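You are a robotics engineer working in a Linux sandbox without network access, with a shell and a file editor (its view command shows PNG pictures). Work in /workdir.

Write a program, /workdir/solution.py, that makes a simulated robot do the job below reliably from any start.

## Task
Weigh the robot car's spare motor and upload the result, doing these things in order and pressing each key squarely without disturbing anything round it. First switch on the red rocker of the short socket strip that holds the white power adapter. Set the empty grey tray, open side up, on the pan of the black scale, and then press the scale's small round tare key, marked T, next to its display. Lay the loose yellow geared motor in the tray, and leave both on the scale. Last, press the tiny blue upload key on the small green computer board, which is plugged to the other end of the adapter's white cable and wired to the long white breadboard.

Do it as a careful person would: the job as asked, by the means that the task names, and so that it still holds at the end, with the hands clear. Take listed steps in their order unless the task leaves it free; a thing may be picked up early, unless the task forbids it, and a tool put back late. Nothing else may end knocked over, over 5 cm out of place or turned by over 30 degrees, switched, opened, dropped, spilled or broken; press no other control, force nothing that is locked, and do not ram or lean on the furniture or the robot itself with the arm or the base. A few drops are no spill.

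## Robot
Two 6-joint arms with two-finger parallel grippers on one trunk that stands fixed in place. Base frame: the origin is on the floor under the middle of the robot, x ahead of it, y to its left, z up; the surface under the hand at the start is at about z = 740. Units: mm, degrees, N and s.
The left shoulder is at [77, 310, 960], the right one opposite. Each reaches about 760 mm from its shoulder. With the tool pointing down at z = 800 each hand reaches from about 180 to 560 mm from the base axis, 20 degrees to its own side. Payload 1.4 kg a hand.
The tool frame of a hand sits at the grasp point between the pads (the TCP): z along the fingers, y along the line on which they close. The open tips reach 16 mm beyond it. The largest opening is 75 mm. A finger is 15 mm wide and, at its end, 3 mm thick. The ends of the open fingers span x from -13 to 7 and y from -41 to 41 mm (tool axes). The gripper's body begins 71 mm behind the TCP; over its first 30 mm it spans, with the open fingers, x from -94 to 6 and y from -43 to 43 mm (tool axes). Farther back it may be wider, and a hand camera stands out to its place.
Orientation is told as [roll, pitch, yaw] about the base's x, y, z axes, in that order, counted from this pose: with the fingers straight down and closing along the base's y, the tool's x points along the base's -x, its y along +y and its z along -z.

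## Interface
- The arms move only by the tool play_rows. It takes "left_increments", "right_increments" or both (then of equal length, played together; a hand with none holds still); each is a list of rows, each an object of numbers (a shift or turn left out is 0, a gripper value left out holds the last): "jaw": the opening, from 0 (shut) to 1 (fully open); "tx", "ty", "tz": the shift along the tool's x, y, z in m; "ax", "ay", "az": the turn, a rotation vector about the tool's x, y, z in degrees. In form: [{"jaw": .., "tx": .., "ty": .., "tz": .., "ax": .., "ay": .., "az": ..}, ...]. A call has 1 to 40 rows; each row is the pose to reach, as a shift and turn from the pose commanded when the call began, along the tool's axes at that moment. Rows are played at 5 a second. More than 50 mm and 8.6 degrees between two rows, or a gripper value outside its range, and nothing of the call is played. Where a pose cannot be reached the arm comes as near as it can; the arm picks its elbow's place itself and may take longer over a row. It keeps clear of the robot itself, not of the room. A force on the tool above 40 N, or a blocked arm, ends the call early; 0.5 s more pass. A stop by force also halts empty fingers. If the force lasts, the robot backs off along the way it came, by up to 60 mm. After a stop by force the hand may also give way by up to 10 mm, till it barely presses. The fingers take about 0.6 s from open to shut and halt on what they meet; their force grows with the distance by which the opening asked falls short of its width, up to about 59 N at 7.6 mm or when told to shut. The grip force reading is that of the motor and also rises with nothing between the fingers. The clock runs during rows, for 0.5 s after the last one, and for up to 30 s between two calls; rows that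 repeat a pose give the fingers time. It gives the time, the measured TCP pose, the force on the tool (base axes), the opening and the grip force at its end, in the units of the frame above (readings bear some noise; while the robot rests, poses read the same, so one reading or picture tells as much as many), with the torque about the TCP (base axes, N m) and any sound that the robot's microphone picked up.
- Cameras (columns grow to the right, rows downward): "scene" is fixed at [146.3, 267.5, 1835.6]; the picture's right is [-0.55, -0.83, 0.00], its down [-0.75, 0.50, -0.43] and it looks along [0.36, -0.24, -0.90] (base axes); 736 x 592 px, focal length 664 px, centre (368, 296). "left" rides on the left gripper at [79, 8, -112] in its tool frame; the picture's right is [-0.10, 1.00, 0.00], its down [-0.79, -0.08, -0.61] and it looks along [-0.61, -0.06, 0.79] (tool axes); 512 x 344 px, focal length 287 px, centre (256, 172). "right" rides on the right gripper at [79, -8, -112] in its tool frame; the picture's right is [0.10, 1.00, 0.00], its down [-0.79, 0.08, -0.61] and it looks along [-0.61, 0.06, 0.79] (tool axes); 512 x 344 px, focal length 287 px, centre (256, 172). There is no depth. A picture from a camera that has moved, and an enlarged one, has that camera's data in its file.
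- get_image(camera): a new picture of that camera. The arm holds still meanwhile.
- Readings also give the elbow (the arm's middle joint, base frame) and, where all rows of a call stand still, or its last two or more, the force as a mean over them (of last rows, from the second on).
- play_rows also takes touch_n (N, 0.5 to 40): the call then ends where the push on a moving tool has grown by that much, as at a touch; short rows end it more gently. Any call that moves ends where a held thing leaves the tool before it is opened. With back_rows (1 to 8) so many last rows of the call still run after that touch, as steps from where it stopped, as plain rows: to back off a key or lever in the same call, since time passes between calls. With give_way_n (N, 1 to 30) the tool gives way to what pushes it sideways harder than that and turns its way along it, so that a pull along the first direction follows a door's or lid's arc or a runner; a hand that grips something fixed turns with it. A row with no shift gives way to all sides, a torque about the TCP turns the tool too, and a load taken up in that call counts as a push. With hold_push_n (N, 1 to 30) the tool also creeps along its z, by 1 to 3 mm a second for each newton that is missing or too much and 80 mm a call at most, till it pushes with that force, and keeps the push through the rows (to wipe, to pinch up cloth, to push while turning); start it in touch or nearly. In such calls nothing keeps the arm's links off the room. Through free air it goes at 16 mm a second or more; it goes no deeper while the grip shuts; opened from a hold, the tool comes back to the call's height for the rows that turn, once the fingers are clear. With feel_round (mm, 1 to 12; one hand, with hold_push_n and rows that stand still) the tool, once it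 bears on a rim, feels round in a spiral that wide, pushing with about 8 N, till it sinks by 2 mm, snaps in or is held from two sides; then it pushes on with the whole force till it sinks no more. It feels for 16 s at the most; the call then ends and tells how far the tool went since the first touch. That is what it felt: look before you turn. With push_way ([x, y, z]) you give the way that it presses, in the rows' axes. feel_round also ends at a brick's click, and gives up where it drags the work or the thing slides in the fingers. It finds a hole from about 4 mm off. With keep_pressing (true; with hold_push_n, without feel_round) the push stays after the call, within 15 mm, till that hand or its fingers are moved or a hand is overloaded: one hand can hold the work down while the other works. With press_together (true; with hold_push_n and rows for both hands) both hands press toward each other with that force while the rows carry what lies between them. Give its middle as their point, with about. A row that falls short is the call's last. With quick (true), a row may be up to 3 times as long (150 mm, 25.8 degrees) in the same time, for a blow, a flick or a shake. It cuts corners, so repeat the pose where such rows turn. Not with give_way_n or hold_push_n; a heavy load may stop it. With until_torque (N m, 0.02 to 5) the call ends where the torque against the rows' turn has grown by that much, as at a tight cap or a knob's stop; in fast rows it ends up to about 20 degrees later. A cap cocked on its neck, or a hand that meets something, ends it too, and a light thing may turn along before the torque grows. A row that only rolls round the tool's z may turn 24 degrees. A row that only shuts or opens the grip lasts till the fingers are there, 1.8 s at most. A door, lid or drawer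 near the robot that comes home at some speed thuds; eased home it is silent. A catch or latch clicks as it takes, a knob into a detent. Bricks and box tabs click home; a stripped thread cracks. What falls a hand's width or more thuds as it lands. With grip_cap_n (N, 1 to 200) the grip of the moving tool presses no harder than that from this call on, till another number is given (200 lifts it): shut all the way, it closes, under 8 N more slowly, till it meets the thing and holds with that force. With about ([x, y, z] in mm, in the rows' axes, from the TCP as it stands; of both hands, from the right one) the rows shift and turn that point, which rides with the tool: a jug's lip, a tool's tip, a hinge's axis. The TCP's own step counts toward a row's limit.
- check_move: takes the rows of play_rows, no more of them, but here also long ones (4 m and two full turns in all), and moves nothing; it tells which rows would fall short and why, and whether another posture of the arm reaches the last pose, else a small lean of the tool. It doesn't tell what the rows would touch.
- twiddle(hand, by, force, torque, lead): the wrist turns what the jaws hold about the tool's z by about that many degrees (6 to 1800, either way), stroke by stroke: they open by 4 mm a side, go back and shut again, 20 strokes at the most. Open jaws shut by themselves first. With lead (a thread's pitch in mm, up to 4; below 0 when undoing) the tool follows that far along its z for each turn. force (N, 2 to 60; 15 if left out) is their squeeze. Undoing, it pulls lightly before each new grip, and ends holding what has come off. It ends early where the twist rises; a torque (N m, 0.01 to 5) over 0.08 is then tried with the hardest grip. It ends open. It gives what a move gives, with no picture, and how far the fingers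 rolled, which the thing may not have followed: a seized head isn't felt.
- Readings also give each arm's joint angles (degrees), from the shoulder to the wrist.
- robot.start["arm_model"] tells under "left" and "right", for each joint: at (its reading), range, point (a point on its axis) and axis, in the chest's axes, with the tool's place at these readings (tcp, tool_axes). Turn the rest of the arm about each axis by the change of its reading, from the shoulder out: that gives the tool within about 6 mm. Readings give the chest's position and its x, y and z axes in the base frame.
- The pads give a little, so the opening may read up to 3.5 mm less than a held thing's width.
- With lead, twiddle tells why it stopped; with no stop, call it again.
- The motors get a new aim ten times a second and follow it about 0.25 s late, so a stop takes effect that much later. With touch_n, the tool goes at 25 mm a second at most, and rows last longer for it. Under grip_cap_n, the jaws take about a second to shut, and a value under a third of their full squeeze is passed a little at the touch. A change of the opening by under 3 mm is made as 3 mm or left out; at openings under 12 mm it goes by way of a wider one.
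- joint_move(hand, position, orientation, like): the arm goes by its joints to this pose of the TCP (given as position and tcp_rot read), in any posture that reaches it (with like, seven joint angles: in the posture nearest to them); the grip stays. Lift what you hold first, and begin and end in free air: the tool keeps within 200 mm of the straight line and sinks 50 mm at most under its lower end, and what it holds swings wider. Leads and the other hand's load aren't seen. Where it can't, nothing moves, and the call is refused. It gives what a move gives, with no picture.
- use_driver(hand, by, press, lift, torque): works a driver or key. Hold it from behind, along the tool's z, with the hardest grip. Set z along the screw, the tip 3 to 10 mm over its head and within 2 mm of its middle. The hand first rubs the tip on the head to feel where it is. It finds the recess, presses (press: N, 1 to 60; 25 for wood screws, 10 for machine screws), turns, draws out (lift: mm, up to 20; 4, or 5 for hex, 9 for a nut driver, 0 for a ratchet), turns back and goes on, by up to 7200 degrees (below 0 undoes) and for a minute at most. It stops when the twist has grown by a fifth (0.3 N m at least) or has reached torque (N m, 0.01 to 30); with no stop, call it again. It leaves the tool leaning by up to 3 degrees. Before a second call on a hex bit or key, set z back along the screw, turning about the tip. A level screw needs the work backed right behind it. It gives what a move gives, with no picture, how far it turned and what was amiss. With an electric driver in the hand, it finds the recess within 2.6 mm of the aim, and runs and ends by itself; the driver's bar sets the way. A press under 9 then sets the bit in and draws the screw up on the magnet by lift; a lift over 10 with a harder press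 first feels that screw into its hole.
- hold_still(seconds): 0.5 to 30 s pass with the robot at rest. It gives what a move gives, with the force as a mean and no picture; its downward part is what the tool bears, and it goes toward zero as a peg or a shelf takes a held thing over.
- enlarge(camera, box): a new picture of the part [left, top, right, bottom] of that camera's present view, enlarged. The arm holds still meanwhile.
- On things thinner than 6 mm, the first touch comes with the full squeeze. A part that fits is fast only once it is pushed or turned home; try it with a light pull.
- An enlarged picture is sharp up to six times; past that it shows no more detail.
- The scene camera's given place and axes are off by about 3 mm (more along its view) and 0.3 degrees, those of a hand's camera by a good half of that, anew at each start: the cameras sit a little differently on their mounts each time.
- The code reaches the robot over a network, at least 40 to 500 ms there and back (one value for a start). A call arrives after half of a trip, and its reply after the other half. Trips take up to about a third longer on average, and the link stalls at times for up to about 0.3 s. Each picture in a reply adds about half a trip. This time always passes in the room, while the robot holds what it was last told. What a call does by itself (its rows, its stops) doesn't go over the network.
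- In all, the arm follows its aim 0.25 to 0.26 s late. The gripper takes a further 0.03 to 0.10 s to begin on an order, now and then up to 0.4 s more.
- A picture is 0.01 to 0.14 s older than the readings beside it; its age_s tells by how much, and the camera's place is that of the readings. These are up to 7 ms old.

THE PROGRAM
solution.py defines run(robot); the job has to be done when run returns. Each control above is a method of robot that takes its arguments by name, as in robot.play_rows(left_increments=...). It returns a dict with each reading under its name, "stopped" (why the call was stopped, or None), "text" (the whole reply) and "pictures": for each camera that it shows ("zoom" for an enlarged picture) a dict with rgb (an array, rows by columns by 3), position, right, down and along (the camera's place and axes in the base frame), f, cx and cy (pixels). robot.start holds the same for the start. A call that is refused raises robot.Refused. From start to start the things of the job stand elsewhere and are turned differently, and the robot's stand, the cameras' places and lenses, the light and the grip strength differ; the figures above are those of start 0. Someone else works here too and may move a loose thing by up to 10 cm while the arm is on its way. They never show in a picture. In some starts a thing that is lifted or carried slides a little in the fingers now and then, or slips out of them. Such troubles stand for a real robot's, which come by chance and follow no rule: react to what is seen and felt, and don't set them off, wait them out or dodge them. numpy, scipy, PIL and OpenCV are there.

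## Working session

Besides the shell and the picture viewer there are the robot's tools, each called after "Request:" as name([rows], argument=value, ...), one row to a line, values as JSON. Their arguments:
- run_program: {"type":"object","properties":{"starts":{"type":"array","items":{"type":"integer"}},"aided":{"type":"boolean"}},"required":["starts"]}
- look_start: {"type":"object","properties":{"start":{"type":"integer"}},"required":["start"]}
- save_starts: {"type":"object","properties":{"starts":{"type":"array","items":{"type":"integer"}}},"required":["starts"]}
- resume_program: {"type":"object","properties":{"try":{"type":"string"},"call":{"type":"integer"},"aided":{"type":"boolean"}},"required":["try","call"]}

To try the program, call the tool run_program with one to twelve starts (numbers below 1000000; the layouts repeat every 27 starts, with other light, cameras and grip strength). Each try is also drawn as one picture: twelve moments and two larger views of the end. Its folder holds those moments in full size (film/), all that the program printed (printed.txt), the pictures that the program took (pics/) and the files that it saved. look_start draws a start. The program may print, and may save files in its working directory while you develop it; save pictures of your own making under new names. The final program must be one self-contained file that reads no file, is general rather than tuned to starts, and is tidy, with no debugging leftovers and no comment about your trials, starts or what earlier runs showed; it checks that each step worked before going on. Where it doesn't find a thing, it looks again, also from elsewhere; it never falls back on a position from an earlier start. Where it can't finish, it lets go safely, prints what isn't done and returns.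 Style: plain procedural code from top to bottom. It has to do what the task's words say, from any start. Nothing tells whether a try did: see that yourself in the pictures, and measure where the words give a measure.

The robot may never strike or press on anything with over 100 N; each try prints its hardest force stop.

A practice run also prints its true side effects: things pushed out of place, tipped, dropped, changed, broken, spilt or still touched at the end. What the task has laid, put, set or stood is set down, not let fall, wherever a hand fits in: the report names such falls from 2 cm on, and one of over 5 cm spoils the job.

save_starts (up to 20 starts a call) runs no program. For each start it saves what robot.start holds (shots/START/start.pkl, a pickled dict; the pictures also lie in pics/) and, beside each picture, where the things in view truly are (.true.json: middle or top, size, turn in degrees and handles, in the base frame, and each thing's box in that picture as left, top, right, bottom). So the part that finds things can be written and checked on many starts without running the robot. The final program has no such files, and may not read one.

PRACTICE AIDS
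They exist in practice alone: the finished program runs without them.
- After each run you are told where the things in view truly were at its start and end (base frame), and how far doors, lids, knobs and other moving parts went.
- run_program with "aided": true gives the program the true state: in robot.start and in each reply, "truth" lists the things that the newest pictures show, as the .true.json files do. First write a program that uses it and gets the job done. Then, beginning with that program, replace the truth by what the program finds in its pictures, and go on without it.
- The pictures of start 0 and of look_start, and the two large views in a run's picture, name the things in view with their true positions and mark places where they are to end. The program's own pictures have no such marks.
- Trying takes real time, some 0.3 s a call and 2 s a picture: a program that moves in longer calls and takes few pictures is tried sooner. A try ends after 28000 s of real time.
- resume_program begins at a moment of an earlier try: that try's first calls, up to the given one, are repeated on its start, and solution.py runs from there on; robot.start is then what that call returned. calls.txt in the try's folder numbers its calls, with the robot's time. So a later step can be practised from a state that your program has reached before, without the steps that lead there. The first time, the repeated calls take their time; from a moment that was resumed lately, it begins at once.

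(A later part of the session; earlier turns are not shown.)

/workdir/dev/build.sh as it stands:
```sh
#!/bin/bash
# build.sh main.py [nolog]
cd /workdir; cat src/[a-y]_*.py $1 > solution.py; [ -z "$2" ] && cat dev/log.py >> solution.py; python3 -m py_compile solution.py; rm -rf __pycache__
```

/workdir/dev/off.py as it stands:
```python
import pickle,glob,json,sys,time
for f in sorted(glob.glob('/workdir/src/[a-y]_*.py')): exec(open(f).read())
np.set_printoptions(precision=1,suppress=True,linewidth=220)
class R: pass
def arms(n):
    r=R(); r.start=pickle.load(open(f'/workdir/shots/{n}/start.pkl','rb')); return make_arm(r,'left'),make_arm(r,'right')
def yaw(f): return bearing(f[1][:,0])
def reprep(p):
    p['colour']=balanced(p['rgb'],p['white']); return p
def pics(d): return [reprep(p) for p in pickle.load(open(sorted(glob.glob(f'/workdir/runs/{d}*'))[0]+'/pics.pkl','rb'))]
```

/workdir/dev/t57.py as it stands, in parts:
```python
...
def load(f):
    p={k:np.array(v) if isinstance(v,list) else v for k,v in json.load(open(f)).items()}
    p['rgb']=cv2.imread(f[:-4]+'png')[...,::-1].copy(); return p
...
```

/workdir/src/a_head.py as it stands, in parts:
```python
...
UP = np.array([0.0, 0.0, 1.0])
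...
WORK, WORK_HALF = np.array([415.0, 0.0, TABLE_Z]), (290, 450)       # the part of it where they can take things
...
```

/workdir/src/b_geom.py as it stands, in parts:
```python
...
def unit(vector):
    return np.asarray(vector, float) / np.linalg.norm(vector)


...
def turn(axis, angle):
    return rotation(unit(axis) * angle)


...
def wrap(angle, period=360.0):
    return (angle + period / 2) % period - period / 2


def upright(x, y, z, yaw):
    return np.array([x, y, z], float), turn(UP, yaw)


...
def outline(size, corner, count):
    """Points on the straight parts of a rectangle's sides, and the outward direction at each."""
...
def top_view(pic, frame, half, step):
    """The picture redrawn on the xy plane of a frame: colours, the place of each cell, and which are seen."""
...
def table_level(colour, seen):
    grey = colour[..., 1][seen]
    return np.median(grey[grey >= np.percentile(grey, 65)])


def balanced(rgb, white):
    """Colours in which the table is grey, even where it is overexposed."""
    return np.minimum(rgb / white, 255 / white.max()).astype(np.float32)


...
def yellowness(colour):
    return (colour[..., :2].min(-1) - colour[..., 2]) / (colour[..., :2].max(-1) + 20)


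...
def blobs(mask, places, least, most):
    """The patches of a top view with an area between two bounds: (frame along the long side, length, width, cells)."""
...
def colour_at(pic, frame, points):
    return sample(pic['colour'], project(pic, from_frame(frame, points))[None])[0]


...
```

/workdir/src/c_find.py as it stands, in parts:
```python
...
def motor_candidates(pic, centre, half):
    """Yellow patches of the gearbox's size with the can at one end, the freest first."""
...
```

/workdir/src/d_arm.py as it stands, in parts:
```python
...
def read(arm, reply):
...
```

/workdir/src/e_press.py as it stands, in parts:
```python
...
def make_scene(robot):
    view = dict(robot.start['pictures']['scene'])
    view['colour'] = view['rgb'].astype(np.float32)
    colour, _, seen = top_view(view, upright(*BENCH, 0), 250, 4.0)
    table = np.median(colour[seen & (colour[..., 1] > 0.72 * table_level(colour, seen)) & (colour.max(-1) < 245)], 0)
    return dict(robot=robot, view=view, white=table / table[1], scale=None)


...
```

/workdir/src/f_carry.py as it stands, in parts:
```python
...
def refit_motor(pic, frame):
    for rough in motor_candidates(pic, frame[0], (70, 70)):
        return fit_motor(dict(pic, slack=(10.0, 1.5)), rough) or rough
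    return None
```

View /workdir/runs/047_start407/pics/160_scene.png

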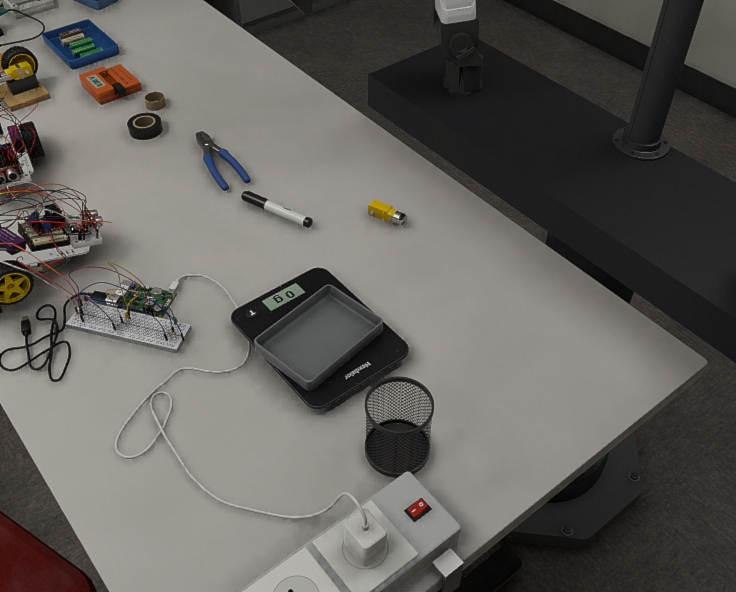

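```bash
cd /workdir/dev; cat > t61.py <<'E'
exec(open('/workdir/dev/off.py').read()); exec(open('/workdir/src/z_run.py').read())
def ld(f,white=None):
    p={k:np.array(v) if isinstance(v,list) else v for k,v in json.load(open(f)).items()}
    p['rgb']=cv2.imread(f[:-4]+'png')[...,::-1].copy()
    return p
def diag(pic,centre,half):
    colour, places, seen = top_view(pic, upright(*centre + 14 * UP, 0), half, max(half) / 350)
    yellow = ndimage.binary_opening(seen & (yellowness(colour) > 0.4), iterations=2)
    for frame, length, width, cells in blobs(yellow, places, 200, 9000):
        round_it = colour_at(pic, frame, outline((108, 56), 0, 15)[0] - 9 * UP)[:, 1]
        v=frame[0]-pic['position']
        print('  blob',frame[0],'yaw %.0f L %.1f W %.1f area %.0f calm %.2f slant %.0f'%(yaw(frame),length,width,cells.sum()*(max(half)/350)**2,np.mean(np.abs(np.diff(round_it)) < 0.08 * table_level(colour, seen)),np.degrees(np.arccos(-unit(v)[2]))))
if __name__=='__main__':
    d='047_start407'
    r=R(); r.start={'pictures':{'scene':ld(f'../runs/{d}/pics/000_scene.json')}}; s=make_scene(r)
    for i in ('160','216'):
        p=ld(f'../runs/{d}/pics/{i}_scene.json'); p.update(colour=balanced(p['rgb'],s['white']),slack=(.1,.1),owner=s); print(i,p['position'],p['f'])
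        diag(p,WORK,WORK_HALF)
    d='047_start411'
    for i in '147,150,154,157,160,169,172,175,179,207,211'.split(','):
        p=ld(f'../runs/{d}/pics/{i}_zoom.json'); w=np.median(p['rgb'][:60,:100].reshape(-1,3),0); p.update(colour=balanced(p['rgb'],w/w[1]),slack=(25,6),opening=40); print(i,p['position'])
        diag(p,np.array([489,-168,740.]),(70,70))
        f=refit_motor(p,upright(489,-168,740,180)); print('   ->',f and (f[0],yaw(f),np.degrees(f[1][:2,2])))
E
python3 t61.py
```

```text
160 [ 943.5  549.2 1596.6] 791.6
  blob [ 302.2 -219.9  754. ] yaw 108 L 47.6 W 37.5 area 1347 calm 0.98 slant 50
216 [ 943.5  549.2 1596.6] 791.6
  blob [523.8 -84.1 754. ] yaw 132 L 50.7 W 38.1 area 1524 calm 0.75 slant 42
147 [ 341.  -186.4  877.4]
  blob [ 466.4 -172.2  754. ] yaw 1 L 59.0 W 19.0 area 972 calm 0.69 slant 46
   -> (array([ 474.4, -172.1,  740. ]), np.float64(-179.0759447813034), array([0., 0.]))
150 [ 322.1 -181.2  876.6]
  blob [ 463.5 -171.5  754. ] yaw 0 L 60.4 W 18.5 area 989 calm 0.78 slant 49
   -> (array([ 471.5, -171.5,  740. ]), np.float64(-179.70618253946304), array([0., 0.]))
154 [ 339.9 -176.   864.9]
  blob [ 467.6 -173.8  754. ] yaw 180 L 60.6 W 19.8 area 1009 calm 0.81 slant 49
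   -> (array([ 475.6, -173.8,  740. ]), np.float64(180.0), array([0., 0.]))
157 [ 313.7 -178.   886.8]
  blob [ 463.  -171.6  754. ] yaw 179 L 60.5 W 19.1 area 990 calm 0.83 slant 48
   -> (array([ 471. , -171.8,  740. ]), np.float64(178.73260498046875), array([0., 0.]))
160 [ 286.6 -176.3  909.9]
  blob [ 459.  -172.6  754. ] yaw 180 L 59.8 W 19.8 area 983 calm 0.90 slant 48
   -> (array([ 491.5, -171.5,  718.2]), np.float64(179.04306560291533), array([1.6, 0.1]))
169 [ 339.7 -187.1  874.9]
  blob [ 466.2 -173.2  754. ] yaw 0 L 59.4 W 19.1 area 987 calm 0.66 slant 46
   -> (array([ 474.2, -173.2,  740. ]), np.float64(-179.69030085206032), array([0., 0.]))
172 [ 339.8 -182.8  861. ]
  blob [ 465.8 -171.   754. ] yaw 1 L 60.6 W 18.9 area 996 calm 0.86 slant 50
   -> (array([ 473.8, -170.9,  740. ]), np.float64(-179.1275337934494), array([0., 0.]))
175 [ 314.  -182.3  883.7]
  blob [ 462.  -171.7  754. ] yaw 1 L 60.2 W 18.2 area 982 calm 0.80 slant 49
   -> (array([ 470. , -171.6,  740. ]), np.float64(-179.28829824924472), array([0., 0.]))
179 [ 285.4 -182.1  905.1]
  blob [ 457.9 -172.8  754. ] yaw 0 L 60.0 W 19.4 area 976 calm 0.88 slant 49
   -> (array([ 491.9, -171.5,  717.7]), np.float64(179.40060953120087), array([1.8, 1.8]))
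207 [ 364.9 -156.1  897.9]
  blob [ 476.  -174.8  754. ] yaw 180 L 58.6 W 21.4 area 1056 calm 0.90 slant 38
   -> (array([ 491.4, -176.6,  730. ]), np.float64(-179.74487698331654), array([ 0.2, -0. ]))
211 [ 363.1 -148.9  885.5]
  blob [ 476.1 -172.7  754. ] yaw 179 L 59.9 W 20.4 area 1033 calm 0.98 slant 41
   -> (array([ 493.2, -174.7,  729.4]), np.float64(179.99741975780174), array([-0.3,  1.4]))
```

```bash
cd /workdir; cat dev/log.py; cat dev/lg.sh dev/pv.py; dev/build.sh src/z_run.py
```

```text
# ---- dev logging
import pickle, time as _t
np.set_printoptions(precision=1,suppress=True,linewidth=220)
LOG=open('log.txt','w'); REF={'p':np.zeros(3)}; PICS=[]
def log(*a): print(*a,file=LOG); LOG.flush()
_read=read
def read(arm,reply):
    _read(arm,reply); h=arm['hand']
    ex=[l for l in reply['text'].split('\n') if l and not l.startswith(('left','right','chest','time'))]
    arm['ex']=ex
_play=play
def play(arm,aims,jaw=None):
    import inspect
    try: _play(arm,aims,jaw)
    finally:
        r=arm['reply']; h=arm['hand']
        log('%.1f'%r['time_s'],h[0],'/'.join(f.function for f in inspect.stack()[1:5] if f.function not in('follow','<module>'))[:28],len(aims),pose_of(arm)[0]-REF['p'],'lead',np.array2string(arm['aim']-arm['joints'],precision=2),'F',np.array(r[h+'_force']),'o',arm['opening'],' '.join(arm['ex'])[:150])
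_sight=sight
def sight(arm,frame,*a):
    c=_sight(arm,frame,*a); log('  sight',None if c is None else round(c,1),'error',arm['error'].ravel(),'tip rel',pose_of(arm)[0]-frame[0]); PICS[-1]['frame']=frame; return c
_pm=plan_move
def plan_move(arm,start,*a):
    t=_t.time(); p=_pm(arm,start,*a); log('  plan',start[0],'%.0f'%bearing(start[1][:,0]),p and ('hold',p[0][0],'y',p[0][1][:,1],'z',p[0][1][:,2],'goal',p[1][0],'%.0f'%bearing(p[1][1][:,0]),'spin %.0f'%p[2]),'%.1fs'%(_t.time()-t)); return p
_hp=hand_picture
def hand_picture(arm,centre=None,radius=None):
    p=_hp(arm,centre,radius); PICS.append({k:v for k,v in p.items() if k not in('colour','owner')}|dict(white=arm['white'],centre=centre,cam=arm['hand'],pose=pose_of(arm))); log('  pic',len(PICS)-1); return p
_sp=scene_picture
def scene_picture(scene,centre=None,radius=None):
    p=_sp(scene,centre,radius); PICS.append({k:v for k,v in p.items() if k not in('colour','owner')}|dict(white=scene['white'],centre=centre,cam='scene')); log('  scenepic',len(PICS)-1); return p
_lower=lower
def lower(arm,place,lowest,*a):
    REF['p']=place.copy(); log('  lower to',place,'tilt %.0f'%np.degrees(np.arccos(-pose_of(arm)[1][2,2])),'q',arm['joints']); r=_lower(arm,place,lowest,*a); log('  LOWERED',r,pose_of(arm)[0]-place)
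    if CONTACT_PICS: hand_picture(arm,place,45)
    return r
CONTACT_PICS=True
_travel=travel
def travel(arm,pose):
    REF['p']=np.zeros(3); _travel(arm,pose); log('%.1f'%arm['reply']['time_s'],arm['hand'][0],'travel',pose_of(arm)[0],arm['joints'],'lead',np.array2string(arm['aim']-arm['joints'],precision=2),' '.join(arm['ex'])[:150])
_search=search
def search(arms,pic,name,*a):
    f=_search(arms,pic,name,*a); log('  FOUND',name,f[0],'%.0f'%bearing(f[1][:,0])); return f
_cal=calibrate
def calibrate(arm,spots):
    _cal(arm,spots); log('  TIP',arm['hand'],arm['tip'])
_ns=try_step
def try_step(arms,scene,pic,step):
    log('STEP',step)
    try: return _ns(arms,scene,pic,step)
    except Exception as e: log('TROUBLE',repr(e)); raise
_run=run
def run(robot):
    try: _run(robot)
    finally: pickle.dump(PICS,open('pics.pkl','wb'))
#!/bin/bash
sed 's/glide\///; s/   */ /g; s/array//g; s/\[ /[/g; s/\/run\/run//; s/\/run//; s/lower\/lower/lower/; s/ o 0.0//; s/\/try_step.* \([0-9]* \[\)\(.*lead\)/ \1\2/' /workdir/runs/$1/log.txt | cut -c1-${2:-170}
import pickle,sys,glob,cv2,numpy as np
from util import save
ims=[]
for a in sys.argv[2:]:
    d,idx=a.split(':'); P=pickle.load(open(glob.glob(f'../runs/{d}*/pics.pkl')[0] if '_' not in d else f'../runs/{d}/pics.pkl','rb'))
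    for i in idx.split(','):
        im=P[int(i)]['rgb'].copy(); im=cv2.resize(im,(im.shape[1]*344//im.shape[0],344),interpolation=cv2.INTER_AREA); cv2.putText(im,f'{d} {i}',(4,14),0,.5,(255,0,255),1); ims.append(im)
save('a.png',ims,int(sys.argv[1]))
```

Request:
run_program(starts=[411], aided=true)

```text
start 411: the program ran to its end; ended at 247 s after 198 calls; force stops 0; side effects: none; picture: runs/048_start411/film.png
truly, at the start (base frame, mm): short socket rail switch middle [619.0, 285.0, 784.0], turned to -12.0 degrees (shut -12.0, open 12.0); grey recycling tray middle [256.0, 76.0, 751.0], turned 78.0 degrees; kitchen scale pan top [540.0, -2.0, 758.0], turned 0.0 degrees; kitchen scale tare button middle [595.0, -106.0, 759.0], slid to -0.0 (shut 0.0, open 2.0); geared motor middle [492.0, -166.0, 751.0], turned 87.0 degrees; grey recycling tray floor top [256.0, 76.0, 742.0], turned 78.0 degrees; marker pen middle [430.0, -290.0, 749.0], turned -70.0 degrees; kitchen scale middle [540.0, -20.0, 749.0], turned 0.0 degrees
truly, at the end (base frame, mm): short socket rail switch middle [621.0, 285.0, 784.0], turned to 12.0 degrees (shut -12.0, open 12.0); grey recycling tray middle [548.0, 0.0, 769.0], turned 20.0 degrees; kitchen scale pan top [540.0, -2.0, 758.0], turned 0.0 degrees; kitchen scale tare button middle [595.0, -106.0, 759.0], slid to -0.0 (shut 0.0, open 2.0); geared motor middle [530.0, -10.0, 773.0], turned 120.0 degrees; grey recycling tray floor top [548.0, 0.0, 760.0], turned 20.0 degrees; pliers middle [427.0, -470.0, 748.0], turned -98.0 degrees; marker pen middle [430.0, -290.0, 749.0], turned -70.0 degrees; insulating tape middle [490.0, -640.0, 749.0], turned -90.0 degrees; empty tape core middle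 [435.0, -705.0, 749.0], turned -90.0 degrees; tester plunger middle [475.0, -773.0, 759.0], slid to -0.0 (shut 0.0, open 8.0)
truly, parts that move: short socket rail switch turns from -12 (shut) to 12 (open) degrees: -12 at the start, -12 to 12 on the way, 12 at the end; kitchen scale tare button slides from 0 (shut) to 2 (open) mm: -0 at the start, -0 to 2 on the way, -0 at the end; upload button slides from 0 (shut) to 1 (open) mm: -0 at the start, -0 to 1 on the way, -0 at the end; tester plunger slides from 0 (shut) to 8 (open) mm: -0 at the start, -0 to -0 on the way, -0 at the end
The motor is weighed and the result uploaded.
```

```bash
cd /workdir; cp dev/final_v3.py solution.py; dev/lg.sh 048_start411 230 | awk '/STEP motor/,/STEP upload/' | grep -v "creep" | head -50; ls runs/048_start411/pics | grep png | tr '\n' ' '
```

```text
STEP motor
 plan [489.1 -167.8 740. ] 180 ('hold', ([3., 0., 5.]), 'y', ([-0., -1., 0.]), 'z', ([-0.4, 0. , -0.9]), 'goal', ([524.3, -10. , 760. ]), '-150', 'spin 30') 4.6s
158.1 r travel [469.8 -167.2 917.6] [17.7 28.4 79.5 53.4 95. 13. ] lead [-0.11 0.84 -0.67 -0.21 0.41 0.39] 
160.3 r approach/move_motor 8 [472.7 -168.3 803.1] lead [-0.02 0.55 0.4 -0.42 0.53 0.27] F [-0.9 -0.2 2.4] o 40.0 
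 pic 22
 sight 11.4 error [-3.6 4.3 8.2 0.3 -4.4 -0.3] tip rel [-12.5 -1.5 73.7]
163.1 r approach/move_motor 1 [473.8 -168.7 804.2] lead [0.15 0.59 0.15 -0.14 0.37 0.24] F [1. -0.5 1.7] o 40.0 
 pic 23
 sight 2.6 error [-3.3 1.7 7.7 1.3 -4.9 -0.2] tip rel [-15.1 -3.5 63.8]
165.8 r grip/move_motor 2 [484.4 -169.1 789.1] lead [0.14 0.64 -0.59 0.12 0.09 -0.09] F [-4.4 -1.8 1. ] o 40.0 
167.2 r grip/move_motor 4 [485.2 -168. 773.4] lead [0.05 0.76 0.28 -0.42 -0.13 0.04] F [0. -0.1 1.7] o 40.0 
 lower to [486.1 -167.8 745. ] tilt 24 q [18. 42.5 93.4 26.3 96.8 16.2]
 LOWERED True [-0.8 -0.3 1.3]
 pic 24
178.4 r grip/move_motor 1 [-0.9 -1.1 1.6] lead [0.09 0.73 0.15 -0.51 0.08 -0.02] F [-5.1 -0.4 2.2] o 40.0 
179.7 r set_jaw/grip/move_motor/try_ 2 [-0.1 0.2 1.9] lead [0.04 0.75 0.11 -0.23 0.3 -0.03] F [0.9 0.4 1. ] o 17.5 
181.7 r carry/move_motor 7 [-1.8 -1.7 30.4] lead [0.02 -1.15 -0.26 0.02 0.23 0.13] F [0.8 0.8 -2.7] o 17.5 
182.5 r carry/move_motor 1 [-0.1 0.5 35.9] lead [0.04 -0.94 0.28 -0.42 -0.14 -0.05] F [3.4 1. -1.6] o 17.5 
185.6 r carry/move_motor 12 [20.5 101.1 51.5] lead [0.19 0.77 -0.85 0.3 -0.47 -0.41] F [-10.1 -5.8 -0.3] o 17.5 
187.9 r carry/move_motor 8 [35.3 156. 56.5] lead [0.27 1.15 -1.5 0.68 -0.25 -0.3 ] F [-6.3 -4. 0. ] o 17.5 
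 lower to [521.7 -11.5 765. ] tilt 24 q [30.4 62.4 47. 50.8 87.4 -2. ]
 LOWERED True [1.8 0.4 -4. ]
 pic 25
199.4 r set_down/move_motor 2 [3. 0.3 -3.7] lead [0.14 0.63 0.32 -0.55 -0.13 0.06] F [2.4 0.7 2.6] o 17.5 
200.6 r set_jaw/set_down/move_motor/ 2 [3. 0.4 -3.7] lead [0.17 0.62 0.33 -0.57 -0.02 0.09] F [0.9 -0.2 1.5] o 23.4 
201.8 r set_jaw/set_down/move_motor/ 2 [2.9 0.4 -3.8] lead [0.17 0.64 0.27 -0.52 -0.02 0.08] F [1.5 0.8 0.9] o 35.5 
204.3 r set_down/move_motor 9 [1.3 -0.4 30.9] lead [0.12 -0.99 -0.72 0.51 -0.12 0.13] F [1.3 0. -2. ] o 35.5 
205.5 r withdraw/park 3 [1.1 -0.7 50.3] lead [0.13 -1.02 -0.57 0.29 -0.12 0.15] F [-2.2 -1.6 -1.8] o 35.5 
207.7 r withdraw/park 7 [1.8 -0.3 151.6] lead [0.01 -0.6 -1.08 0.78 0.12 0.14] F [-6. -3.2 -3.2] o 35.5 
209.2 r travel [262.1 -446.2 992.7] [-30.4 6.3 91.7 82.6 90.6 -30.3] lead [-0.08 -0.55 -0.63 0.6 -0.58 -0.18] 
 scenepic 26
 FOUND scale [538. -108.3 758. ] -0
 FOUND tray [547.5 0. 758. ] 20
 scenepic 27
 FOUND motor [527.7 -12. 760. ] -150
STEP upload
000_left.png 000_right.png 000_scene.png 002_scene.png 003_zoom.png 008_zoom.png 014_zoom.png 019_zoom.png 037_zoom.png 042_zoom.png 046_scene.png 051_zoom.png 057_zoom.png 061_zoom.png 067_zoom.png 070_zoom.png 074_zoom.png 083_zoom.png 102_zoom.png 111_scene.png 116_zoom.png 120_zoom.png 138_zoom.png 146_zoom.png 147_scene.png 152_zoom.png 155_zoom.png 170_zoom.png 189_zoom.png 198_scene.png 199_zoom.png 200_zoom.png 201_zoom.png 205_zoom.png 210_zoom.png 223_zoom.png 229_scene.png 230_zoom.png 
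```

```bash
cd /workdir/dev; ls ../shots | wc -l; ls ../shots/0 ../shots/0/pics; python3 - <<'E'
import json
print(json.load(open('/workdir/shots/0/pics/000_scene.true.json')) if 1 else '')
E
ls ../runs/*/pics.pkl | wc -l; cat ed.py
```

```text
100
../shots/0:
pics
start.pkl

../shots/0/pics:
000_left.json
000_left.png
000_left.true.json
000_right.json
000_right.png
000_right.true.json
000_scene.json
000_scene.png
000_scene.true.json
{'time_s': 0.0, 'things': [{'name': 'short socket rail switch', 'centre': [619.0, 235.0, 784.0], 'handles': [[619.0, 235.0, 787.0]], 'moves': 'turns', 'axis': [0.0, 1.0, 0.0], 'pivot': [620.0, 235.0, 782.0], 'now': -12.0, 'shut_open': [-12.0, 12.0], 'box': [226, 340, 238, 354]}, {'name': 'grey recycling tray', 'centre': [258.0, 19.0, 751.0], 'size': [150.0, 110.0, 22.0], 'yaw': 112.0, 'tilt': 0, 'foot_top_z': [740.0, 762.0], 'box': [407, 404, 510, 518]}, {'name': 'kitchen scale pan', 'top': [540.0, -52.0, 758.0], 'size': [146.0, 140.0], 'yaw': 0.0}, {'name': 'kitchen scale tare button', 'centre': [595.0, -156.0, 759.0], 'handles': [[595.0, -156.0, 761.0]], 'moves': 'slides', 'axis': [0.0, 0.0, -1.0], 'now': -0.0, 'shut_open': [0.0, 2.0], 'box': [421, 250, 431, 259]}, {'name': 'geared motor', 'centre': [371.0, -171.0, 751.0], 'size': [18.0, 64.0, 22.0], 'yaw': -18.0, 'tilt': 0, 'foot_top_z': [740.0, 762.0], 'box': [487, 335, 526, 357]}, {'name': 'grey recycling tray floor', 'top': [258.0, 19.0, 742.0], 'size': [136.0, 96.0], 'yaw': 112.0}, {'name': 'marker pen', 'centre': [430.0, -340.0, 749.0], 'size': [135.0, 20.0, 18.0], 'yaw': -70.0, 'tilt': 0, 'foot_top_z': [740.0, 758.0]}, {'name': 'kitchen scale', 'centre': [540.0, -70.0, 749.0], 'size': [170.0, 220.0, 18.0], 'yaw': 0.0, 'tilt': 0, 'foot_top_z': [740.0, 758.0], 'box': [333, 241, 478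, 365]}, {'name': 'pen pot', 'centre': [570.0, 140.0, 789.0], 'size': [80.0, 80.0, 98.0], 'yaw': -90.0, 'tilt': 0, 'foot_top_z': [740.0, 838.0], 'box': [267, 306, 321, 372]}]}
66
def sub(path, old, new, count=1):
    path='/workdir/src/'+path if '/' not in path else path
    s=open(path).read(); assert old in s, (path, old); open(path,'w').write(s.replace(old,new,count))
def cut(path, a, b, new):
    path='/workdir/src/'+path if '/' not in path else path
    s=open(path).read(); i=s.index(a); j=s.index(b,i) if b else len(s); open(path,'w').write(s[:i]+new+s[j:])
```

Request:
save_starts(starts=[400,401,402,403,404,405,406,407,408,409,410,411,500,501,502,503,504,505,506,507])

```text
shots/400: start.pkl, pics/000_scene.true.json, pics/000_right.true.json, pics/000_left.true.json
shots/401: start.pkl, pics/000_scene.true.json, pics/000_right.true.json, pics/000_left.true.json
shots/402: start.pkl, pics/000_scene.true.json, pics/000_right.true.json, pics/000_left.true.json
shots/403: start.pkl, pics/000_scene.true.json, pics/000_right.true.json, pics/000_left.true.json
shots/404: start.pkl, pics/000_scene.true.json, pics/000_right.true.json, pics/000_left.true.json
shots/405: start.pkl, pics/000_scene.true.json, pics/000_right.true.json, pics/000_left.true.json
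shots/406: start.pkl, pics/000_scene.true.json, pics/000_right.true.json, pics/000_left.true.json
shots/407: start.pkl, pics/000_scene.true.json, pics/000_right.true.json, pics/000_left.true.json
shots/408: start.pkl, pics/000_scene.true.json, pics/000_right.true.json, pics/000_left.true.json
shots/409: start.pkl, pics/000_scene.true.json, pics/000_right.true.json, pics/000_left.true.json
shots/410: start.pkl, pics/000_scene.true.json, pics/000_right.true.json, pics/000_left.true.json
shots/411: start.pkl, pics/000_scene.true.json, pics/000_right.true.json, pics/000_left.true.json
shots/500: start.pkl, pics/000_scene.true.json, pics/000_right.true.json, pics/000_left.true.json
shots/501: start.pkl, pics/000_scene.true.json, pics/000_right.true.json, pics/000_left.true.json
shots/502: start.pkl, pics/000_scene.true.json, pics/000_right.true.json, pics/000_left.true.json
shots/503: start.pkl, pics/000_scene.true.json, pics/000_right.true.json, pics/000_left.true.json
shots/504: start.pkl, pics/000_scene.true.json, pics/000_right.true.json, pics/000_left.true.json
shots/505: start.pkl, pics/000_scene.true.json, pics/000_right.true.json, pics/000_left.true.json
shots/506: start.pkl, pics/000_scene.true.json, pics/000_right.true.json, pics/000_left.true.json
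shots/507: start.pkl, pics/000_scene.true.json, pics/000_right.true.json, pics/000_left.true.json
```

```bash
cd /workdir/dev; cat > t62.py <<'E'
exec(open('/workdir/dev/off.py').read()); exec(open('/workdir/src/z_run.py').read())
import os
from multiprocessing import Pool
def one(n):
    r=R(); r.start=pickle.load(open(f'/workdir/shots/{n}/start.pkl','rb')); s=make_scene(r)
    p=dict(r.start['pictures']['scene']); p.update(colour=balanced(p['rgb'],s['white']),slack=(.1,.1),owner=s)
    T={t['name']:t for t in json.load(open(f'/workdir/shots/{n}/pics/000_scene.true.json'))['things']}
    if 'geared motor' not in T: return n,None
    m=T['geared motor']; c=np.array(m['centre']); v=c-p['position']; sl=np.degrees(np.arccos(-unit(v)[2]))
    ax=turn(UP,m['yaw']+90)[:,0]; across=abs(np.cross(unit(v*[1,1,0]),ax)[2])
    f=motor_candidates(p,WORK,WORK_HALF)
    if not f: return n,(sl,across,0,np.nan,np.nan,p['position'])
    return n,(sl,across,len(f),np.linalg.norm(f[0][0][:2]-c[:2]),wrap(yaw(f[0])-m['yaw']+90),p['position'])
if __name__=='__main__':
    res=Pool(8).map(one,sorted(int(x) for x in os.listdir('/workdir/shots') if x.isdigit()))
    print('not in truth',[n for n,r in res if r is None])
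    res=[(n,r) for n,r in res if r]
    print('slant pct',np.percentile([r[0] for n,r in res],[0,25,50,75,90,100]))
    for n,r in res:
        if r[2]!=1 or r[3]>9 or abs(r[4])>7 or r[0]>44: print(n,'slant %.0f across %.2f n %d off %.1f yaw %.1f'%r[:5],r[5])
    print(len(res),'off',np.nanpercentile([r[3] for n,r in res],[50,90,100]),'yaw',np.nanpercentile([abs(r[4]) for n,r in res],[50,90,100]))
E
nproc; python3 t62.py
```

```text
2
not in truth []
slant pct [ 3.6 17.7 22.4 26.3 29.1 49.8]
0 slant 24 across 0.71 n 1 off 2.4 yaw 179.6 [ 146.3  267.5 1835.6]
1 slant 24 across 0.05 n 1 off 8.9 yaw -178.4 [ 542.1  411.6 2187.5]
2 slant 20 across 0.14 n 1 off 4.1 yaw 174.9 [ 210.5  180.  1837.6]
3 slant 11 across 0.07 n 1 off 5.8 yaw -178.0 [ 274.7  132.8 1850.9]
4 slant 31 across 0.95 n 1 off 5.0 yaw -179.1 [ 682.7  331.8 1813.4]
5 slant 25 across 0.60 n 1 off 5.9 yaw -179.7 [ 420.2  348.2 1841.6]
6 slant 4 across 0.61 n 1 off 5.3 yaw -177.0 [ 543.4 -209.8 1831.6]
7 slant 21 across 0.29 n 1 off 7.8 yaw 178.6 [ 128.8  206.  1835.1]
8 slant 29 across 0.11 n 1 off 0.7 yaw -179.3 [ 765.4   54.  1827.6]
9 slant 16 across 0.64 n 1 off 12.0 yaw 179.8 [ 166.9   55.6 1851.5]
10 slant 16 across 0.20 n 1 off 1.7 yaw -179.5 [ 280.9   99.3 1869.3]
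11 slant 13 across 0.89 n 1 off 3.4 yaw -179.0 [ 636.9   -6.8 1860.4]
12 slant 13 across 0.99 n 1 off 7.4 yaw -179.7 [ 641.2  -48.6 1865.2]
13 slant 11 across 0.99 n 1 off 2.9 yaw -180.0 [ 500.7   39.4 1880.9]
14 slant 24 across 0.55 n 1 off 10.5 yaw -175.0 [ 364.9  274.3 1870.4]
15 slant 19 across 0.68 n 1 off 10.1 yaw -177.9 [ 254.5  176.9 1882.5]
16 slant 20 across 0.97 n 0 off nan yaw nan [ 558.9    6.3 1891. ]
17 slant 14 across 0.83 n 1 off 4.2 yaw -169.0 [ 516.1  -70.8 1877.7]
18 slant 20 across 0.71 n 1 off 8.9 yaw -179.4 [ 807.7   21.7 2200.6]
19 slant 29 across 0.98 n 1 off 6.0 yaw -179.2 [ 648.2  378.8 1818.8]
20 slant 26 across 0.83 n 1 off 9.5 yaw 175.0 [ 672.1  251.3 1853.8]
21 slant 20 across 0.81 n 1 off 5.3 yaw -178.0 [ 686.1  -73.3 1851.4]
22 slant 22 across 0.29 n 1 off 8.6 yaw 173.4 [ 177.8  193.3 1857. ]
23 slant 9 across 0.86 n 1 off 3.6 yaw 178.8 [ 446.6   35.1 1880.5]
24 slant 31 across 0.85 n 1 off 8.9 yaw 176.4 [ 746.6  319.5 1809.9]
25 slant 23 across 0.79 n 1 off 3.9 yaw -178.0 [ 163.1  194.  1823.6]
26 slant 12 across 0.02 n 0 off nan yaw nan [ 388.7   79.3 1876.2]
27 slant 15 across 0.30 n 1 off 7.1 yaw -179.1 [ 552.5   84.6 1895.6]
28 slant 20 across 0.49 n 1 off 7.3 yaw -176.6 [ 228.9  193.3 1838.1]
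29 slant 34 across 0.70 n 1 off 8.5 yaw 177.1 [ 582.7  425.5 1806.1]
30 slant 22 across 0.22 n 1 off 5.0 yaw 179.9 [ 226.5  357.4 1802.1]
31 slant 31 across 1.00 n 1 off 7.5 yaw 179.3 [ 460.6  395.9 1815.2]
32 slant 19 across 0.43 n 1 off 6.4 yaw 174.0 [ 748.6    7.6 1841.8]
33 slant 26 across 0.90 n 1 off 2.4 yaw -177.0 [ 744.7  292.7 1819.7]
34 slant 27 across 0.51 n 1 off 7.3 yaw 178.9 [ 475.6  415.3 1837.9]
35 slant 23 across 1.00 n 1 off 10.8 yaw 12.0 [  93.5   72.3 1801.2]
36 slant 27 across 0.95 n 1 off 8.4 yaw 179.8 [ 686.8  199.1 1857.5]
37 slant 27 across 0.31 n 1 off 3.0 yaw 180.0 [ 354.2  328.6 1841.3]
38 slant 26 across 0.30 n 1 off 15.0 yaw 175.6 [ 376.6  294.4 1837.7]
39 slant 25 across 0.93 n 1 off 2.6 yaw 179.2 [ 604.1  271.4 1854.1]
100 slant 26 across 0.96 n 1 off 8.4 yaw 177.0 [ 577.9  348.4 1843.6]
101 slant 26 across 0.63 n 1 off 9.1 yaw 175.0 [ 542.9  357.5 1854.9]
102 slant 24 across 0.97 n 1 off 11.4 yaw -178.9 [ 703.8  129.8 1859. ]
103 slant 24 across 0.58 n 1 off 8.9 yaw -180.0 [ 328.6  245.8 1878.2]
104 slant 12 across 0.29 n 1 off 4.1 yaw -179.7 [ 598.9  -32.7 1862.2]
105 slant 22 across 0.72 n 1 off 2.5 yaw -178.8 [ 550.7  221.6 1870.4]
106 slant 29 across 0.57 n 1 off 3.1 yaw 179.0 [ 302.8  349.3 1825.5]
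107 slant 22 across 0.40 n 1 off 3.8 yaw 175.4 [ 617.9  149.3 1865.6]
108 slant 27 across 0.12 n 1 off 4.4 yaw 179.6 [ 601.9  330.3 1851.2]
109 slant 25 across 0.19 n 1 off 3.0 yaw -176.3 [ 556.5  248.3 1863.5]
110 slant 14 across 0.28 n 1 off 4.0 yaw 177.1 [ 276.3   67.1 1862.3]
111 slant 25 across 0.83 n 1 off 6.1 yaw -176.1 [ 710.5  142.2 1839.8]
112 slant 15 across 0.94 n 1 off 3.8 yaw 179.9 [ 544.8   33.1 1876.2]
113 slant 22 across 0.27 n 1 off 8.9 yaw 179.2 [ 577.6  252.7 1860.3]
114 slant 11 across 0.98 n 1 off 3.5 yaw -177.0 [ 547.3   49.6 1883.6]
115 slant 25 across 0.92 n 1 off 2.5 yaw 176.4 [ 746.   228.7 1833.3]
116 slant 16 across 0.12 n 1 off 8.1 yaw -178.5 [ 595.1 -182.5 1839.3]
117 slant 22 across 0.97 n 1 off 4.3 yaw 176.4 [ 589.4  150.2 1882.6]
118 slant 25 across 0.33 n 1 off 4.5 yaw 179.1 [ 357.1  286.3 1855.2]
119 slant 22 across 0.66 n 1 off 4.1 yaw 178.1 [ 584.3  221.3 1855.7]
120 slant 28 across 0.86 n 1 off 2.0 yaw 177.4 [ 537.5  355.5 1838.9]
121 slant 20 across 0.81 n 1 off 6.4 yaw -179.3 [ 759.7   -2.4 1825.4]
122 slant 21 across 0.38 n 1 off 5.3 yaw 176.0 [ 630.8  -63.3 1857.6]
123 slant 19 across 0.28 n 1 off 7.6 yaw 177.4 [ 608.6   11.9 1887.9]
124 slant 23 across 0.72 n 1 off 7.3 yaw 176.0 [ 197.4  249.1 1847.2]
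125 slant 27 across 0.94 n 1 off 5.6 yaw -177.1 [ 233.4  270.1 1836.1]
126 slant 31 across 0.99 n 1 off 9.9 yaw 179.6 [ 481.7  430.8 1833.7]
127 slant 28 across 1.00 n 1 off 2.1 yaw 179.5 [ 708.3  319.8 1819.7]
128 slant 24 across 0.93 n 1 off 3.2 yaw 175.0 [ 684.7  135.5 1862.2]
129 slant 29 across 0.94 n 1 off 5.1 yaw -178.9 [ 811.   139.2 1824.3]
130 slant 31 across 0.84 n 1 off 3.4 yaw 176.8 [ 592.1  323.8 1853. ]
131 slant 28 across 0.82 n 1 off 2.5 yaw -178.9 [ 650.1  370.5 1821.6]
132 slant 22 across 0.81 n 1 off 8.6 yaw -178.8 [ 602.6  185.9 1867.6]
133 slant 21 across 0.10 n 1 off 6.1 yaw 177.1 [ 517.1  142.6 1897.8]
134 slant 20 across 0.01 n 1 off 3.1 yaw 174.9 [ 455.4  230.2 1863.7]
135 slant 18 across 0.38 n 1 off 4.2 yaw -177.3 [ 606.8  109.6 1886.6]
136 slant 17 across 0.51 n 0 off nan yaw nan [ 234.1  136.3 1846.5]
137 slant 25 across 0.99 n 1 off 3.0 yaw 180.0 [ 754.2   22.8 1840.4]
138 slant 12 across 0.48 n 1 off 7.1 yaw 179.3 [ 407.   122.  1871.5]
139 slant 15 across 0.72 n 1 off 9.5 yaw 179.9 [ 640.1  -57.8 1857.2]
140 slant 14 across 0.70 n 1 off 1.9 yaw -178.6 [ 374.6  128.8 1880. ]
141 slant 11 across 0.25 n 1 off 11.3 yaw -177.0 [ 695.5 -125.1 1826.5]
142 slant 18 across 0.57 n 1 off 1.9 yaw -178.0 [ 474.4  241.8 1881.4]
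143 slant 22 across 0.02 n 1 off 8.3 yaw -179.3 [ 687.1  -86.9 1840.6]
144 slant 30 across 1.00 n 1 off 5.4 yaw 178.6 [ 599.4  329.2 1847. ]
145 slant 20 across 0.89 n 1 off 7.2 yaw -178.7 [ 705.8   90.9 2213.8]
146 slant 31 across 0.34 n 1 off 9.8 yaw 175.6 [ 381.7  395.6 1805. ]
147 slant 23 across 0.72 n 1 off 5.1 yaw 179.2 [ 412.8  246.  1869.4]
148 slant 14 across 0.99 n 1 off 2.4 yaw -179.0 [ 526.2   90.4 1880.6]
149 slant 24 across 0.70 n 1 off 1.2 yaw 179.8 [ 269.6  292.5 1855.6]
150 slant 26 across 0.47 n 1 off 9.6 yaw -175.7 [ 389.2  327.2 1867.6]
151 slant 24 across 0.85 n 1 off 8.2 yaw 179.0 [ 300.2  263.1 1866.1]
152 slant 13 across 0.80 n 1 off 5.2 yaw -178.5 [ 508.2 -101.4 1873.5]
153 slant 27 across 0.98 n 1 off 1.1 yaw -179.4 [ 636.5  279.2 1859.6]
154 slant 14 across 1.00 n 1 off 3.5 yaw 177.0 [ 541.7   78.6 1881.3]
155 slant 20 across 1.00 n 1 off 3.7 yaw 175.0 [ 643.8  -39.6 1861.9]
156 slant 28 across 0.87 n 1 off 2.8 yaw 178.7 [ 393.5  391.9 1823.1]
157 slant 13 across 0.71 n 1 off 9.4 yaw -178.4 [ 329.7    5.9 1894.6]
158 slant 24 across 1.00 n 1 off 7.5 yaw 179.2 [ 301.4  352.3 1834.6]
159 slant 27 across 0.70 n 1 off 9.4 yaw 178.6 [ 572.4  313.9 1850.8]
400 slant 34 across 0.96 n 1 off 7.2 yaw -178.4 [ 777.3  234.1 1823.4]
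401 slant 18 across 0.96 n 1 off 5.4 yaw 178.8 [ 436.2  240.8 1871.6]
402 slant 29 across 0.52 n 1 off 4.5 yaw 176.4 [ 461.3  388.2 1839.8]
403 slant 17 across 0.77 n 1 off 0.5 yaw -179.7 [ 214.4   74.7 1855.9]
404 slant 18 across 0.23 n 1 off 4.7 yaw 177.4 [ 517.9  148.9 1876.2]
405 slant 20 across 0.77 n 1 off 12.7 yaw -179.1 [ 740.7  -22.2 1848.9]
406 slant 31 across 0.32 n 1 off 3.1 yaw -178.4 [ 695.4  317.8 1820.1]
407 slant 50 across 0.87 n 0 off nan yaw nan [ 943.5  549.2 1596.6]
408 slant 24 across 0.81 n 1 off 6.5 yaw 179.9 [ 690.5  152.9 1844.4]
409 slant 30 across 1.00 n 1 off 4.6 yaw 179.3 [ 548.4  362.5 1824.8]
410 slant 28 across 0.10 n 1 off 4.1 yaw 179.2 [ 712.   310.  1819.5]
411 slant 14 across 0.61 n 1 off 3.4 yaw -177.0 [ 719.8   -9.2 1842. ]
500 slant 17 across 0.61 n 1 off 6.0 yaw -178.4 [ 294.   133.8 1877.1]
501 slant 16 across 0.71 n 1 off 6.8 yaw -179.3 [ 249.7  106.1 1887. ]
502 slant 22 across 0.98 n 0 off nan yaw nan [ 444.4  176.4 1891.7]
503 slant 22 across 0.62 n 1 off 5.2 yaw -179.6 [ 697.5  -75.8 1848.8]
504 slant 14 across 0.66 n 1 off 19.7 yaw 0.6 [ 196.8   31.5 1881.4]
505 slant 26 across 0.94 n 1 off 5.3 yaw -178.6 [ 813.9  122.1 1810.9]
506 slant 19 across 0.40 n 1 off 7.0 yaw 175.0 [ 370.2  277.1 1878.1]
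507 slant 28 across 0.97 n 1 off 5.1 yaw 179.3 [ 541.8  347.5 1845.5]
120 off [ 5.3  9.6 19.7] yaw [178.6 179.7 180. ]
```

Request:
save_starts(starts=[600,601,602,603,604,605,606,607,608,609,610,611,612,613,614,615,616,617,618,619])

```text
shots/600: start.pkl, pics/000_scene.true.json, pics/000_right.true.json, pics/000_left.true.json
shots/601: start.pkl, pics/000_scene.true.json, pics/000_right.true.json, pics/000_left.true.json
shots/602: start.pkl, pics/000_scene.true.json, pics/000_right.true.json, pics/000_left.true.json
shots/603: start.pkl, pics/000_scene.true.json, pics/000_right.true.json, pics/000_left.true.json
shots/604: start.pkl, pics/000_scene.true.json, pics/000_right.true.json, pics/000_left.true.json
shots/605: start.pkl, pics/000_scene.true.json, pics/000_right.true.json, pics/000_left.true.json
shots/606: start.pkl, pics/000_scene.true.json, pics/000_right.true.json, pics/000_left.true.json
shots/607: start.pkl, pics/000_scene.true.json, pics/000_right.true.json, pics/000_left.true.json
shots/608: start.pkl, pics/000_scene.true.json, pics/000_right.true.json, pics/000_left.true.json
shots/609: start.pkl, pics/000_scene.true.json, pics/000_right.true.json, pics/000_left.true.json
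shots/610: start.pkl, pics/000_scene.true.json, pics/000_right.true.json, pics/000_left.true.json
shots/611: start.pkl, pics/000_scene.true.json, pics/000_right.true.json, pics/000_left.true.json
shots/612: start.pkl, pics/000_scene.true.json, pics/000_right.true.json, pics/000_left.true.json
shots/613: start.pkl, pics/000_scene.true.json, pics/000_right.true.json, pics/000_left.true.json
shots/614: start.pkl, pics/000_scene.true.json, pics/000_right.true.json, pics/000_left.true.json
shots/615: start.pkl, pics/000_scene.true.json, pics/000_right.true.json, pics/000_left.true.json
shots/616: start.pkl, pics/000_scene.true.json, pics/000_right.true.json, pics/000_left.true.json
shots/617: start.pkl, pics/000_scene.true.json, pics/000_right.true.json, pics/000_left.true.json
shots/618: start.pkl, pics/000_scene.true.json, pics/000_right.true.json, pics/000_left.true.json
shots/619: start.pkl, pics/000_scene.true.json, pics/000_right.true.json, pics/000_left.true.json
```

Request:
save_starts(starts=[620,621,622,623,624,625,626,627,628,629,630,631,632,633,634,635,636,637,638,639])

```text
shots/620: start.pkl, pics/000_scene.true.json, pics/000_right.true.json, pics/000_left.true.json
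shots/621: start.pkl, pics/000_scene.true.json, pics/000_right.true.json, pics/000_left.true.json
shots/622: start.pkl, pics/000_scene.true.json, pics/000_right.true.json, pics/000_left.true.json
shots/623: start.pkl, pics/000_scene.true.json, pics/000_right.true.json, pics/000_left.true.json
shots/624: start.pkl, pics/000_scene.true.json, pics/000_right.true.json, pics/000_left.true.json
shots/625: start.pkl, pics/000_scene.true.json, pics/000_right.true.json, pics/000_left.true.json
shots/626: start.pkl, pics/000_scene.true.json, pics/000_right.true.json, pics/000_left.true.json
shots/627: start.pkl, pics/000_scene.true.json, pics/000_right.true.json, pics/000_left.true.json
shots/628: start.pkl, pics/000_scene.true.json, pics/000_right.true.json, pics/000_left.true.json
shots/629: start.pkl, pics/000_scene.true.json, pics/000_right.true.json, pics/000_left.true.json
shots/630: start.pkl, pics/000_scene.true.json, pics/000_right.true.json, pics/000_left.true.json
shots/631: start.pkl, pics/000_scene.true.json, pics/000_right.true.json, pics/000_left.true.json
shots/632: start.pkl, pics/000_scene.true.json, pics/000_right.true.json, pics/000_left.true.json
shots/633: start.pkl, pics/000_scene.true.json, pics/000_right.true.json, pics/000_left.true.json
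shots/634: start.pkl, pics/000_scene.true.json, pics/000_right.true.json, pics/000_left.true.json
shots/635: start.pkl, pics/000_scene.true.json, pics/000_right.true.json, pics/000_left.true.json
shots/636: start.pkl, pics/000_scene.true.json, pics/000_right.true.json, pics/000_left.true.json
shots/637: start.pkl, pics/000_scene.true.json, pics/000_right.true.json, pics/000_left.true.json
shots/638: start.pkl, pics/000_scene.true.json, pics/000_right.true.json, pics/000_left.true.json
shots/639: start.pkl, pics/000_scene.true.json, pics/000_right.true.json, pics/000_left.true.json
```

Request:
save_starts(starts=[640,641,642,643,644,645,646,647,648,649,650,651,652,653,654,655,656,657,658,659])

```text
shots/640: start.pkl, pics/000_scene.true.json, pics/000_right.true.json, pics/000_left.true.json
shots/641: start.pkl, pics/000_scene.true.json, pics/000_right.true.json, pics/000_left.true.json
shots/642: start.pkl, pics/000_scene.true.json, pics/000_right.true.json, pics/000_left.true.json
shots/643: start.pkl, pics/000_scene.true.json, pics/000_right.true.json, pics/000_left.true.json
shots/644: start.pkl, pics/000_scene.true.json, pics/000_right.true.json, pics/000_left.true.json
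shots/645: start.pkl, pics/000_scene.true.json, pics/000_right.true.json, pics/000_left.true.json
shots/646: start.pkl, pics/000_scene.true.json, pics/000_right.true.json, pics/000_left.true.json
shots/647: start.pkl, pics/000_scene.true.json, pics/000_right.true.json, pics/000_left.true.json
shots/648: start.pkl, pics/000_scene.true.json, pics/000_right.true.json, pics/000_left.true.json
shots/649: start.pkl, pics/000_scene.true.json, pics/000_right.true.json, pics/000_left.true.json
shots/650: start.pkl, pics/000_scene.true.json, pics/000_right.true.json, pics/000_left.true.json
shots/651: start.pkl, pics/000_scene.true.json, pics/000_right.true.json, pics/000_left.true.json
shots/652: start.pkl, pics/000_scene.true.json, pics/000_right.true.json, pics/000_left.true.json
shots/653: start.pkl, pics/000_scene.true.json, pics/000_right.true.json, pics/000_left.true.json
shots/654: start.pkl, pics/000_scene.true.json, pics/000_right.true.json, pics/000_left.true.json
shots/655: start.pkl, pics/000_scene.true.json, pics/000_right.true.json, pics/000_left.true.json
shots/656: start.pkl, pics/000_scene.true.json, pics/000_right.true.json, pics/000_left.true.json
shots/657: start.pkl, pics/000_scene.true.json, pics/000_right.true.json, pics/000_left.true.json
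shots/658: start.pkl, pics/000_scene.true.json, pics/000_right.true.json, pics/000_left.true.json
shots/659: start.pkl, pics/000_scene.true.json, pics/000_right.true.json, pics/000_left.true.json
```

Request:
save_starts(starts=[660,661,662,663,664,665,666,667,668,669,670,671,672,673,674,675,676,677,678,679])

```text
shots/660: start.pkl, pics/000_scene.true.json, pics/000_right.true.json, pics/000_left.true.json
shots/661: start.pkl, pics/000_scene.true.json, pics/000_right.true.json, pics/000_left.true.json
shots/662: start.pkl, pics/000_scene.true.json, pics/000_right.true.json, pics/000_left.true.json
shots/663: start.pkl, pics/000_scene.true.json, pics/000_right.true.json, pics/000_left.true.json
shots/664: start.pkl, pics/000_scene.true.json, pics/000_right.true.json, pics/000_left.true.json
shots/665: start.pkl, pics/000_scene.true.json, pics/000_right.true.json, pics/000_left.true.json
shots/666: start.pkl, pics/000_scene.true.json, pics/000_right.true.json, pics/000_left.true.json
shots/667: start.pkl, pics/000_scene.true.json, pics/000_right.true.json, pics/000_left.true.json
shots/668: start.pkl, pics/000_scene.true.json, pics/000_right.true.json, pics/000_left.true.json
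shots/669: start.pkl, pics/000_scene.true.json, pics/000_right.true.json, pics/000_left.true.json
shots/670: start.pkl, pics/000_scene.true.json, pics/000_right.true.json, pics/000_left.true.json
shots/671: start.pkl, pics/000_scene.true.json, pics/000_right.true.json, pics/000_left.true.json
shots/672: start.pkl, pics/000_scene.true.json, pics/000_right.true.json, pics/000_left.true.json
shots/673: start.pkl, pics/000_scene.true.json, pics/000_right.true.json, pics/000_left.true.json
shots/674: start.pkl, pics/000_scene.true.json, pics/000_right.true.json, pics/000_left.true.json
shots/675: start.pkl, pics/000_scene.true.json, pics/000_right.true.json, pics/000_left.true.json
shots/676: start.pkl, pics/000_scene.true.json, pics/000_right.true.json, pics/000_left.true.json
shots/677: start.pkl, pics/000_scene.true.json, pics/000_right.true.json, pics/000_left.true.json
shots/678: start.pkl, pics/000_scene.true.json, pics/000_right.true.json, pics/000_left.true.json
shots/679: start.pkl, pics/000_scene.true.json, pics/000_right.true.json, pics/000_left.true.json
```

Request:
save_starts(starts=[680,681,682,683,684,685,686,687,688,689,690,691,692,693,694,695,696,697,698,699])

```text
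shots/680: start.pkl, pics/000_scene.true.json, pics/000_right.true.json, pics/000_left.true.json
shots/681: start.pkl, pics/000_scene.true.json, pics/000_right.true.json, pics/000_left.true.json
shots/682: start.pkl, pics/000_scene.true.json, pics/000_right.true.json, pics/000_left.true.json
shots/683: start.pkl, pics/000_scene.true.json, pics/000_right.true.json, pics/000_left.true.json
shots/684: start.pkl, pics/000_scene.true.json, pics/000_right.true.json, pics/000_left.true.json
shots/685: start.pkl, pics/000_scene.true.json, pics/000_right.true.json, pics/000_left.true.json
shots/686: start.pkl, pics/000_scene.true.json, pics/000_right.true.json, pics/000_left.true.json
shots/687: start.pkl, pics/000_scene.true.json, pics/000_right.true.json, pics/000_left.true.json
shots/688: start.pkl, pics/000_scene.true.json, pics/000_right.true.json, pics/000_left.true.json
shots/689: start.pkl, pics/000_scene.true.json, pics/000_right.true.json, pics/000_left.true.json
shots/690: start.pkl, pics/000_scene.true.json, pics/000_right.true.json, pics/000_left.true.json
shots/691: start.pkl, pics/000_scene.true.json, pics/000_right.true.json, pics/000_left.true.json
shots/692: start.pkl, pics/000_scene.true.json, pics/000_right.true.json, pics/000_left.true.json
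shots/693: start.pkl, pics/000_scene.true.json, pics/000_right.true.json, pics/000_left.true.json
shots/694: start.pkl, pics/000_scene.true.json, pics/000_right.true.json, pics/000_left.true.json
shots/695: start.pkl, pics/000_scene.true.json, pics/000_right.true.json, pics/000_left.true.json
shots/696: start.pkl, pics/000_scene.true.json, pics/000_right.true.json, pics/000_left.true.json
shots/697: start.pkl, pics/000_scene.true.json, pics/000_right.true.json, pics/000_left.true.json
shots/698: start.pkl, pics/000_scene.true.json, pics/000_right.true.json, pics/000_left.true.json
shots/699: start.pkl, pics/000_scene.true.json, pics/000_right.true.json, pics/000_left.true.json
```

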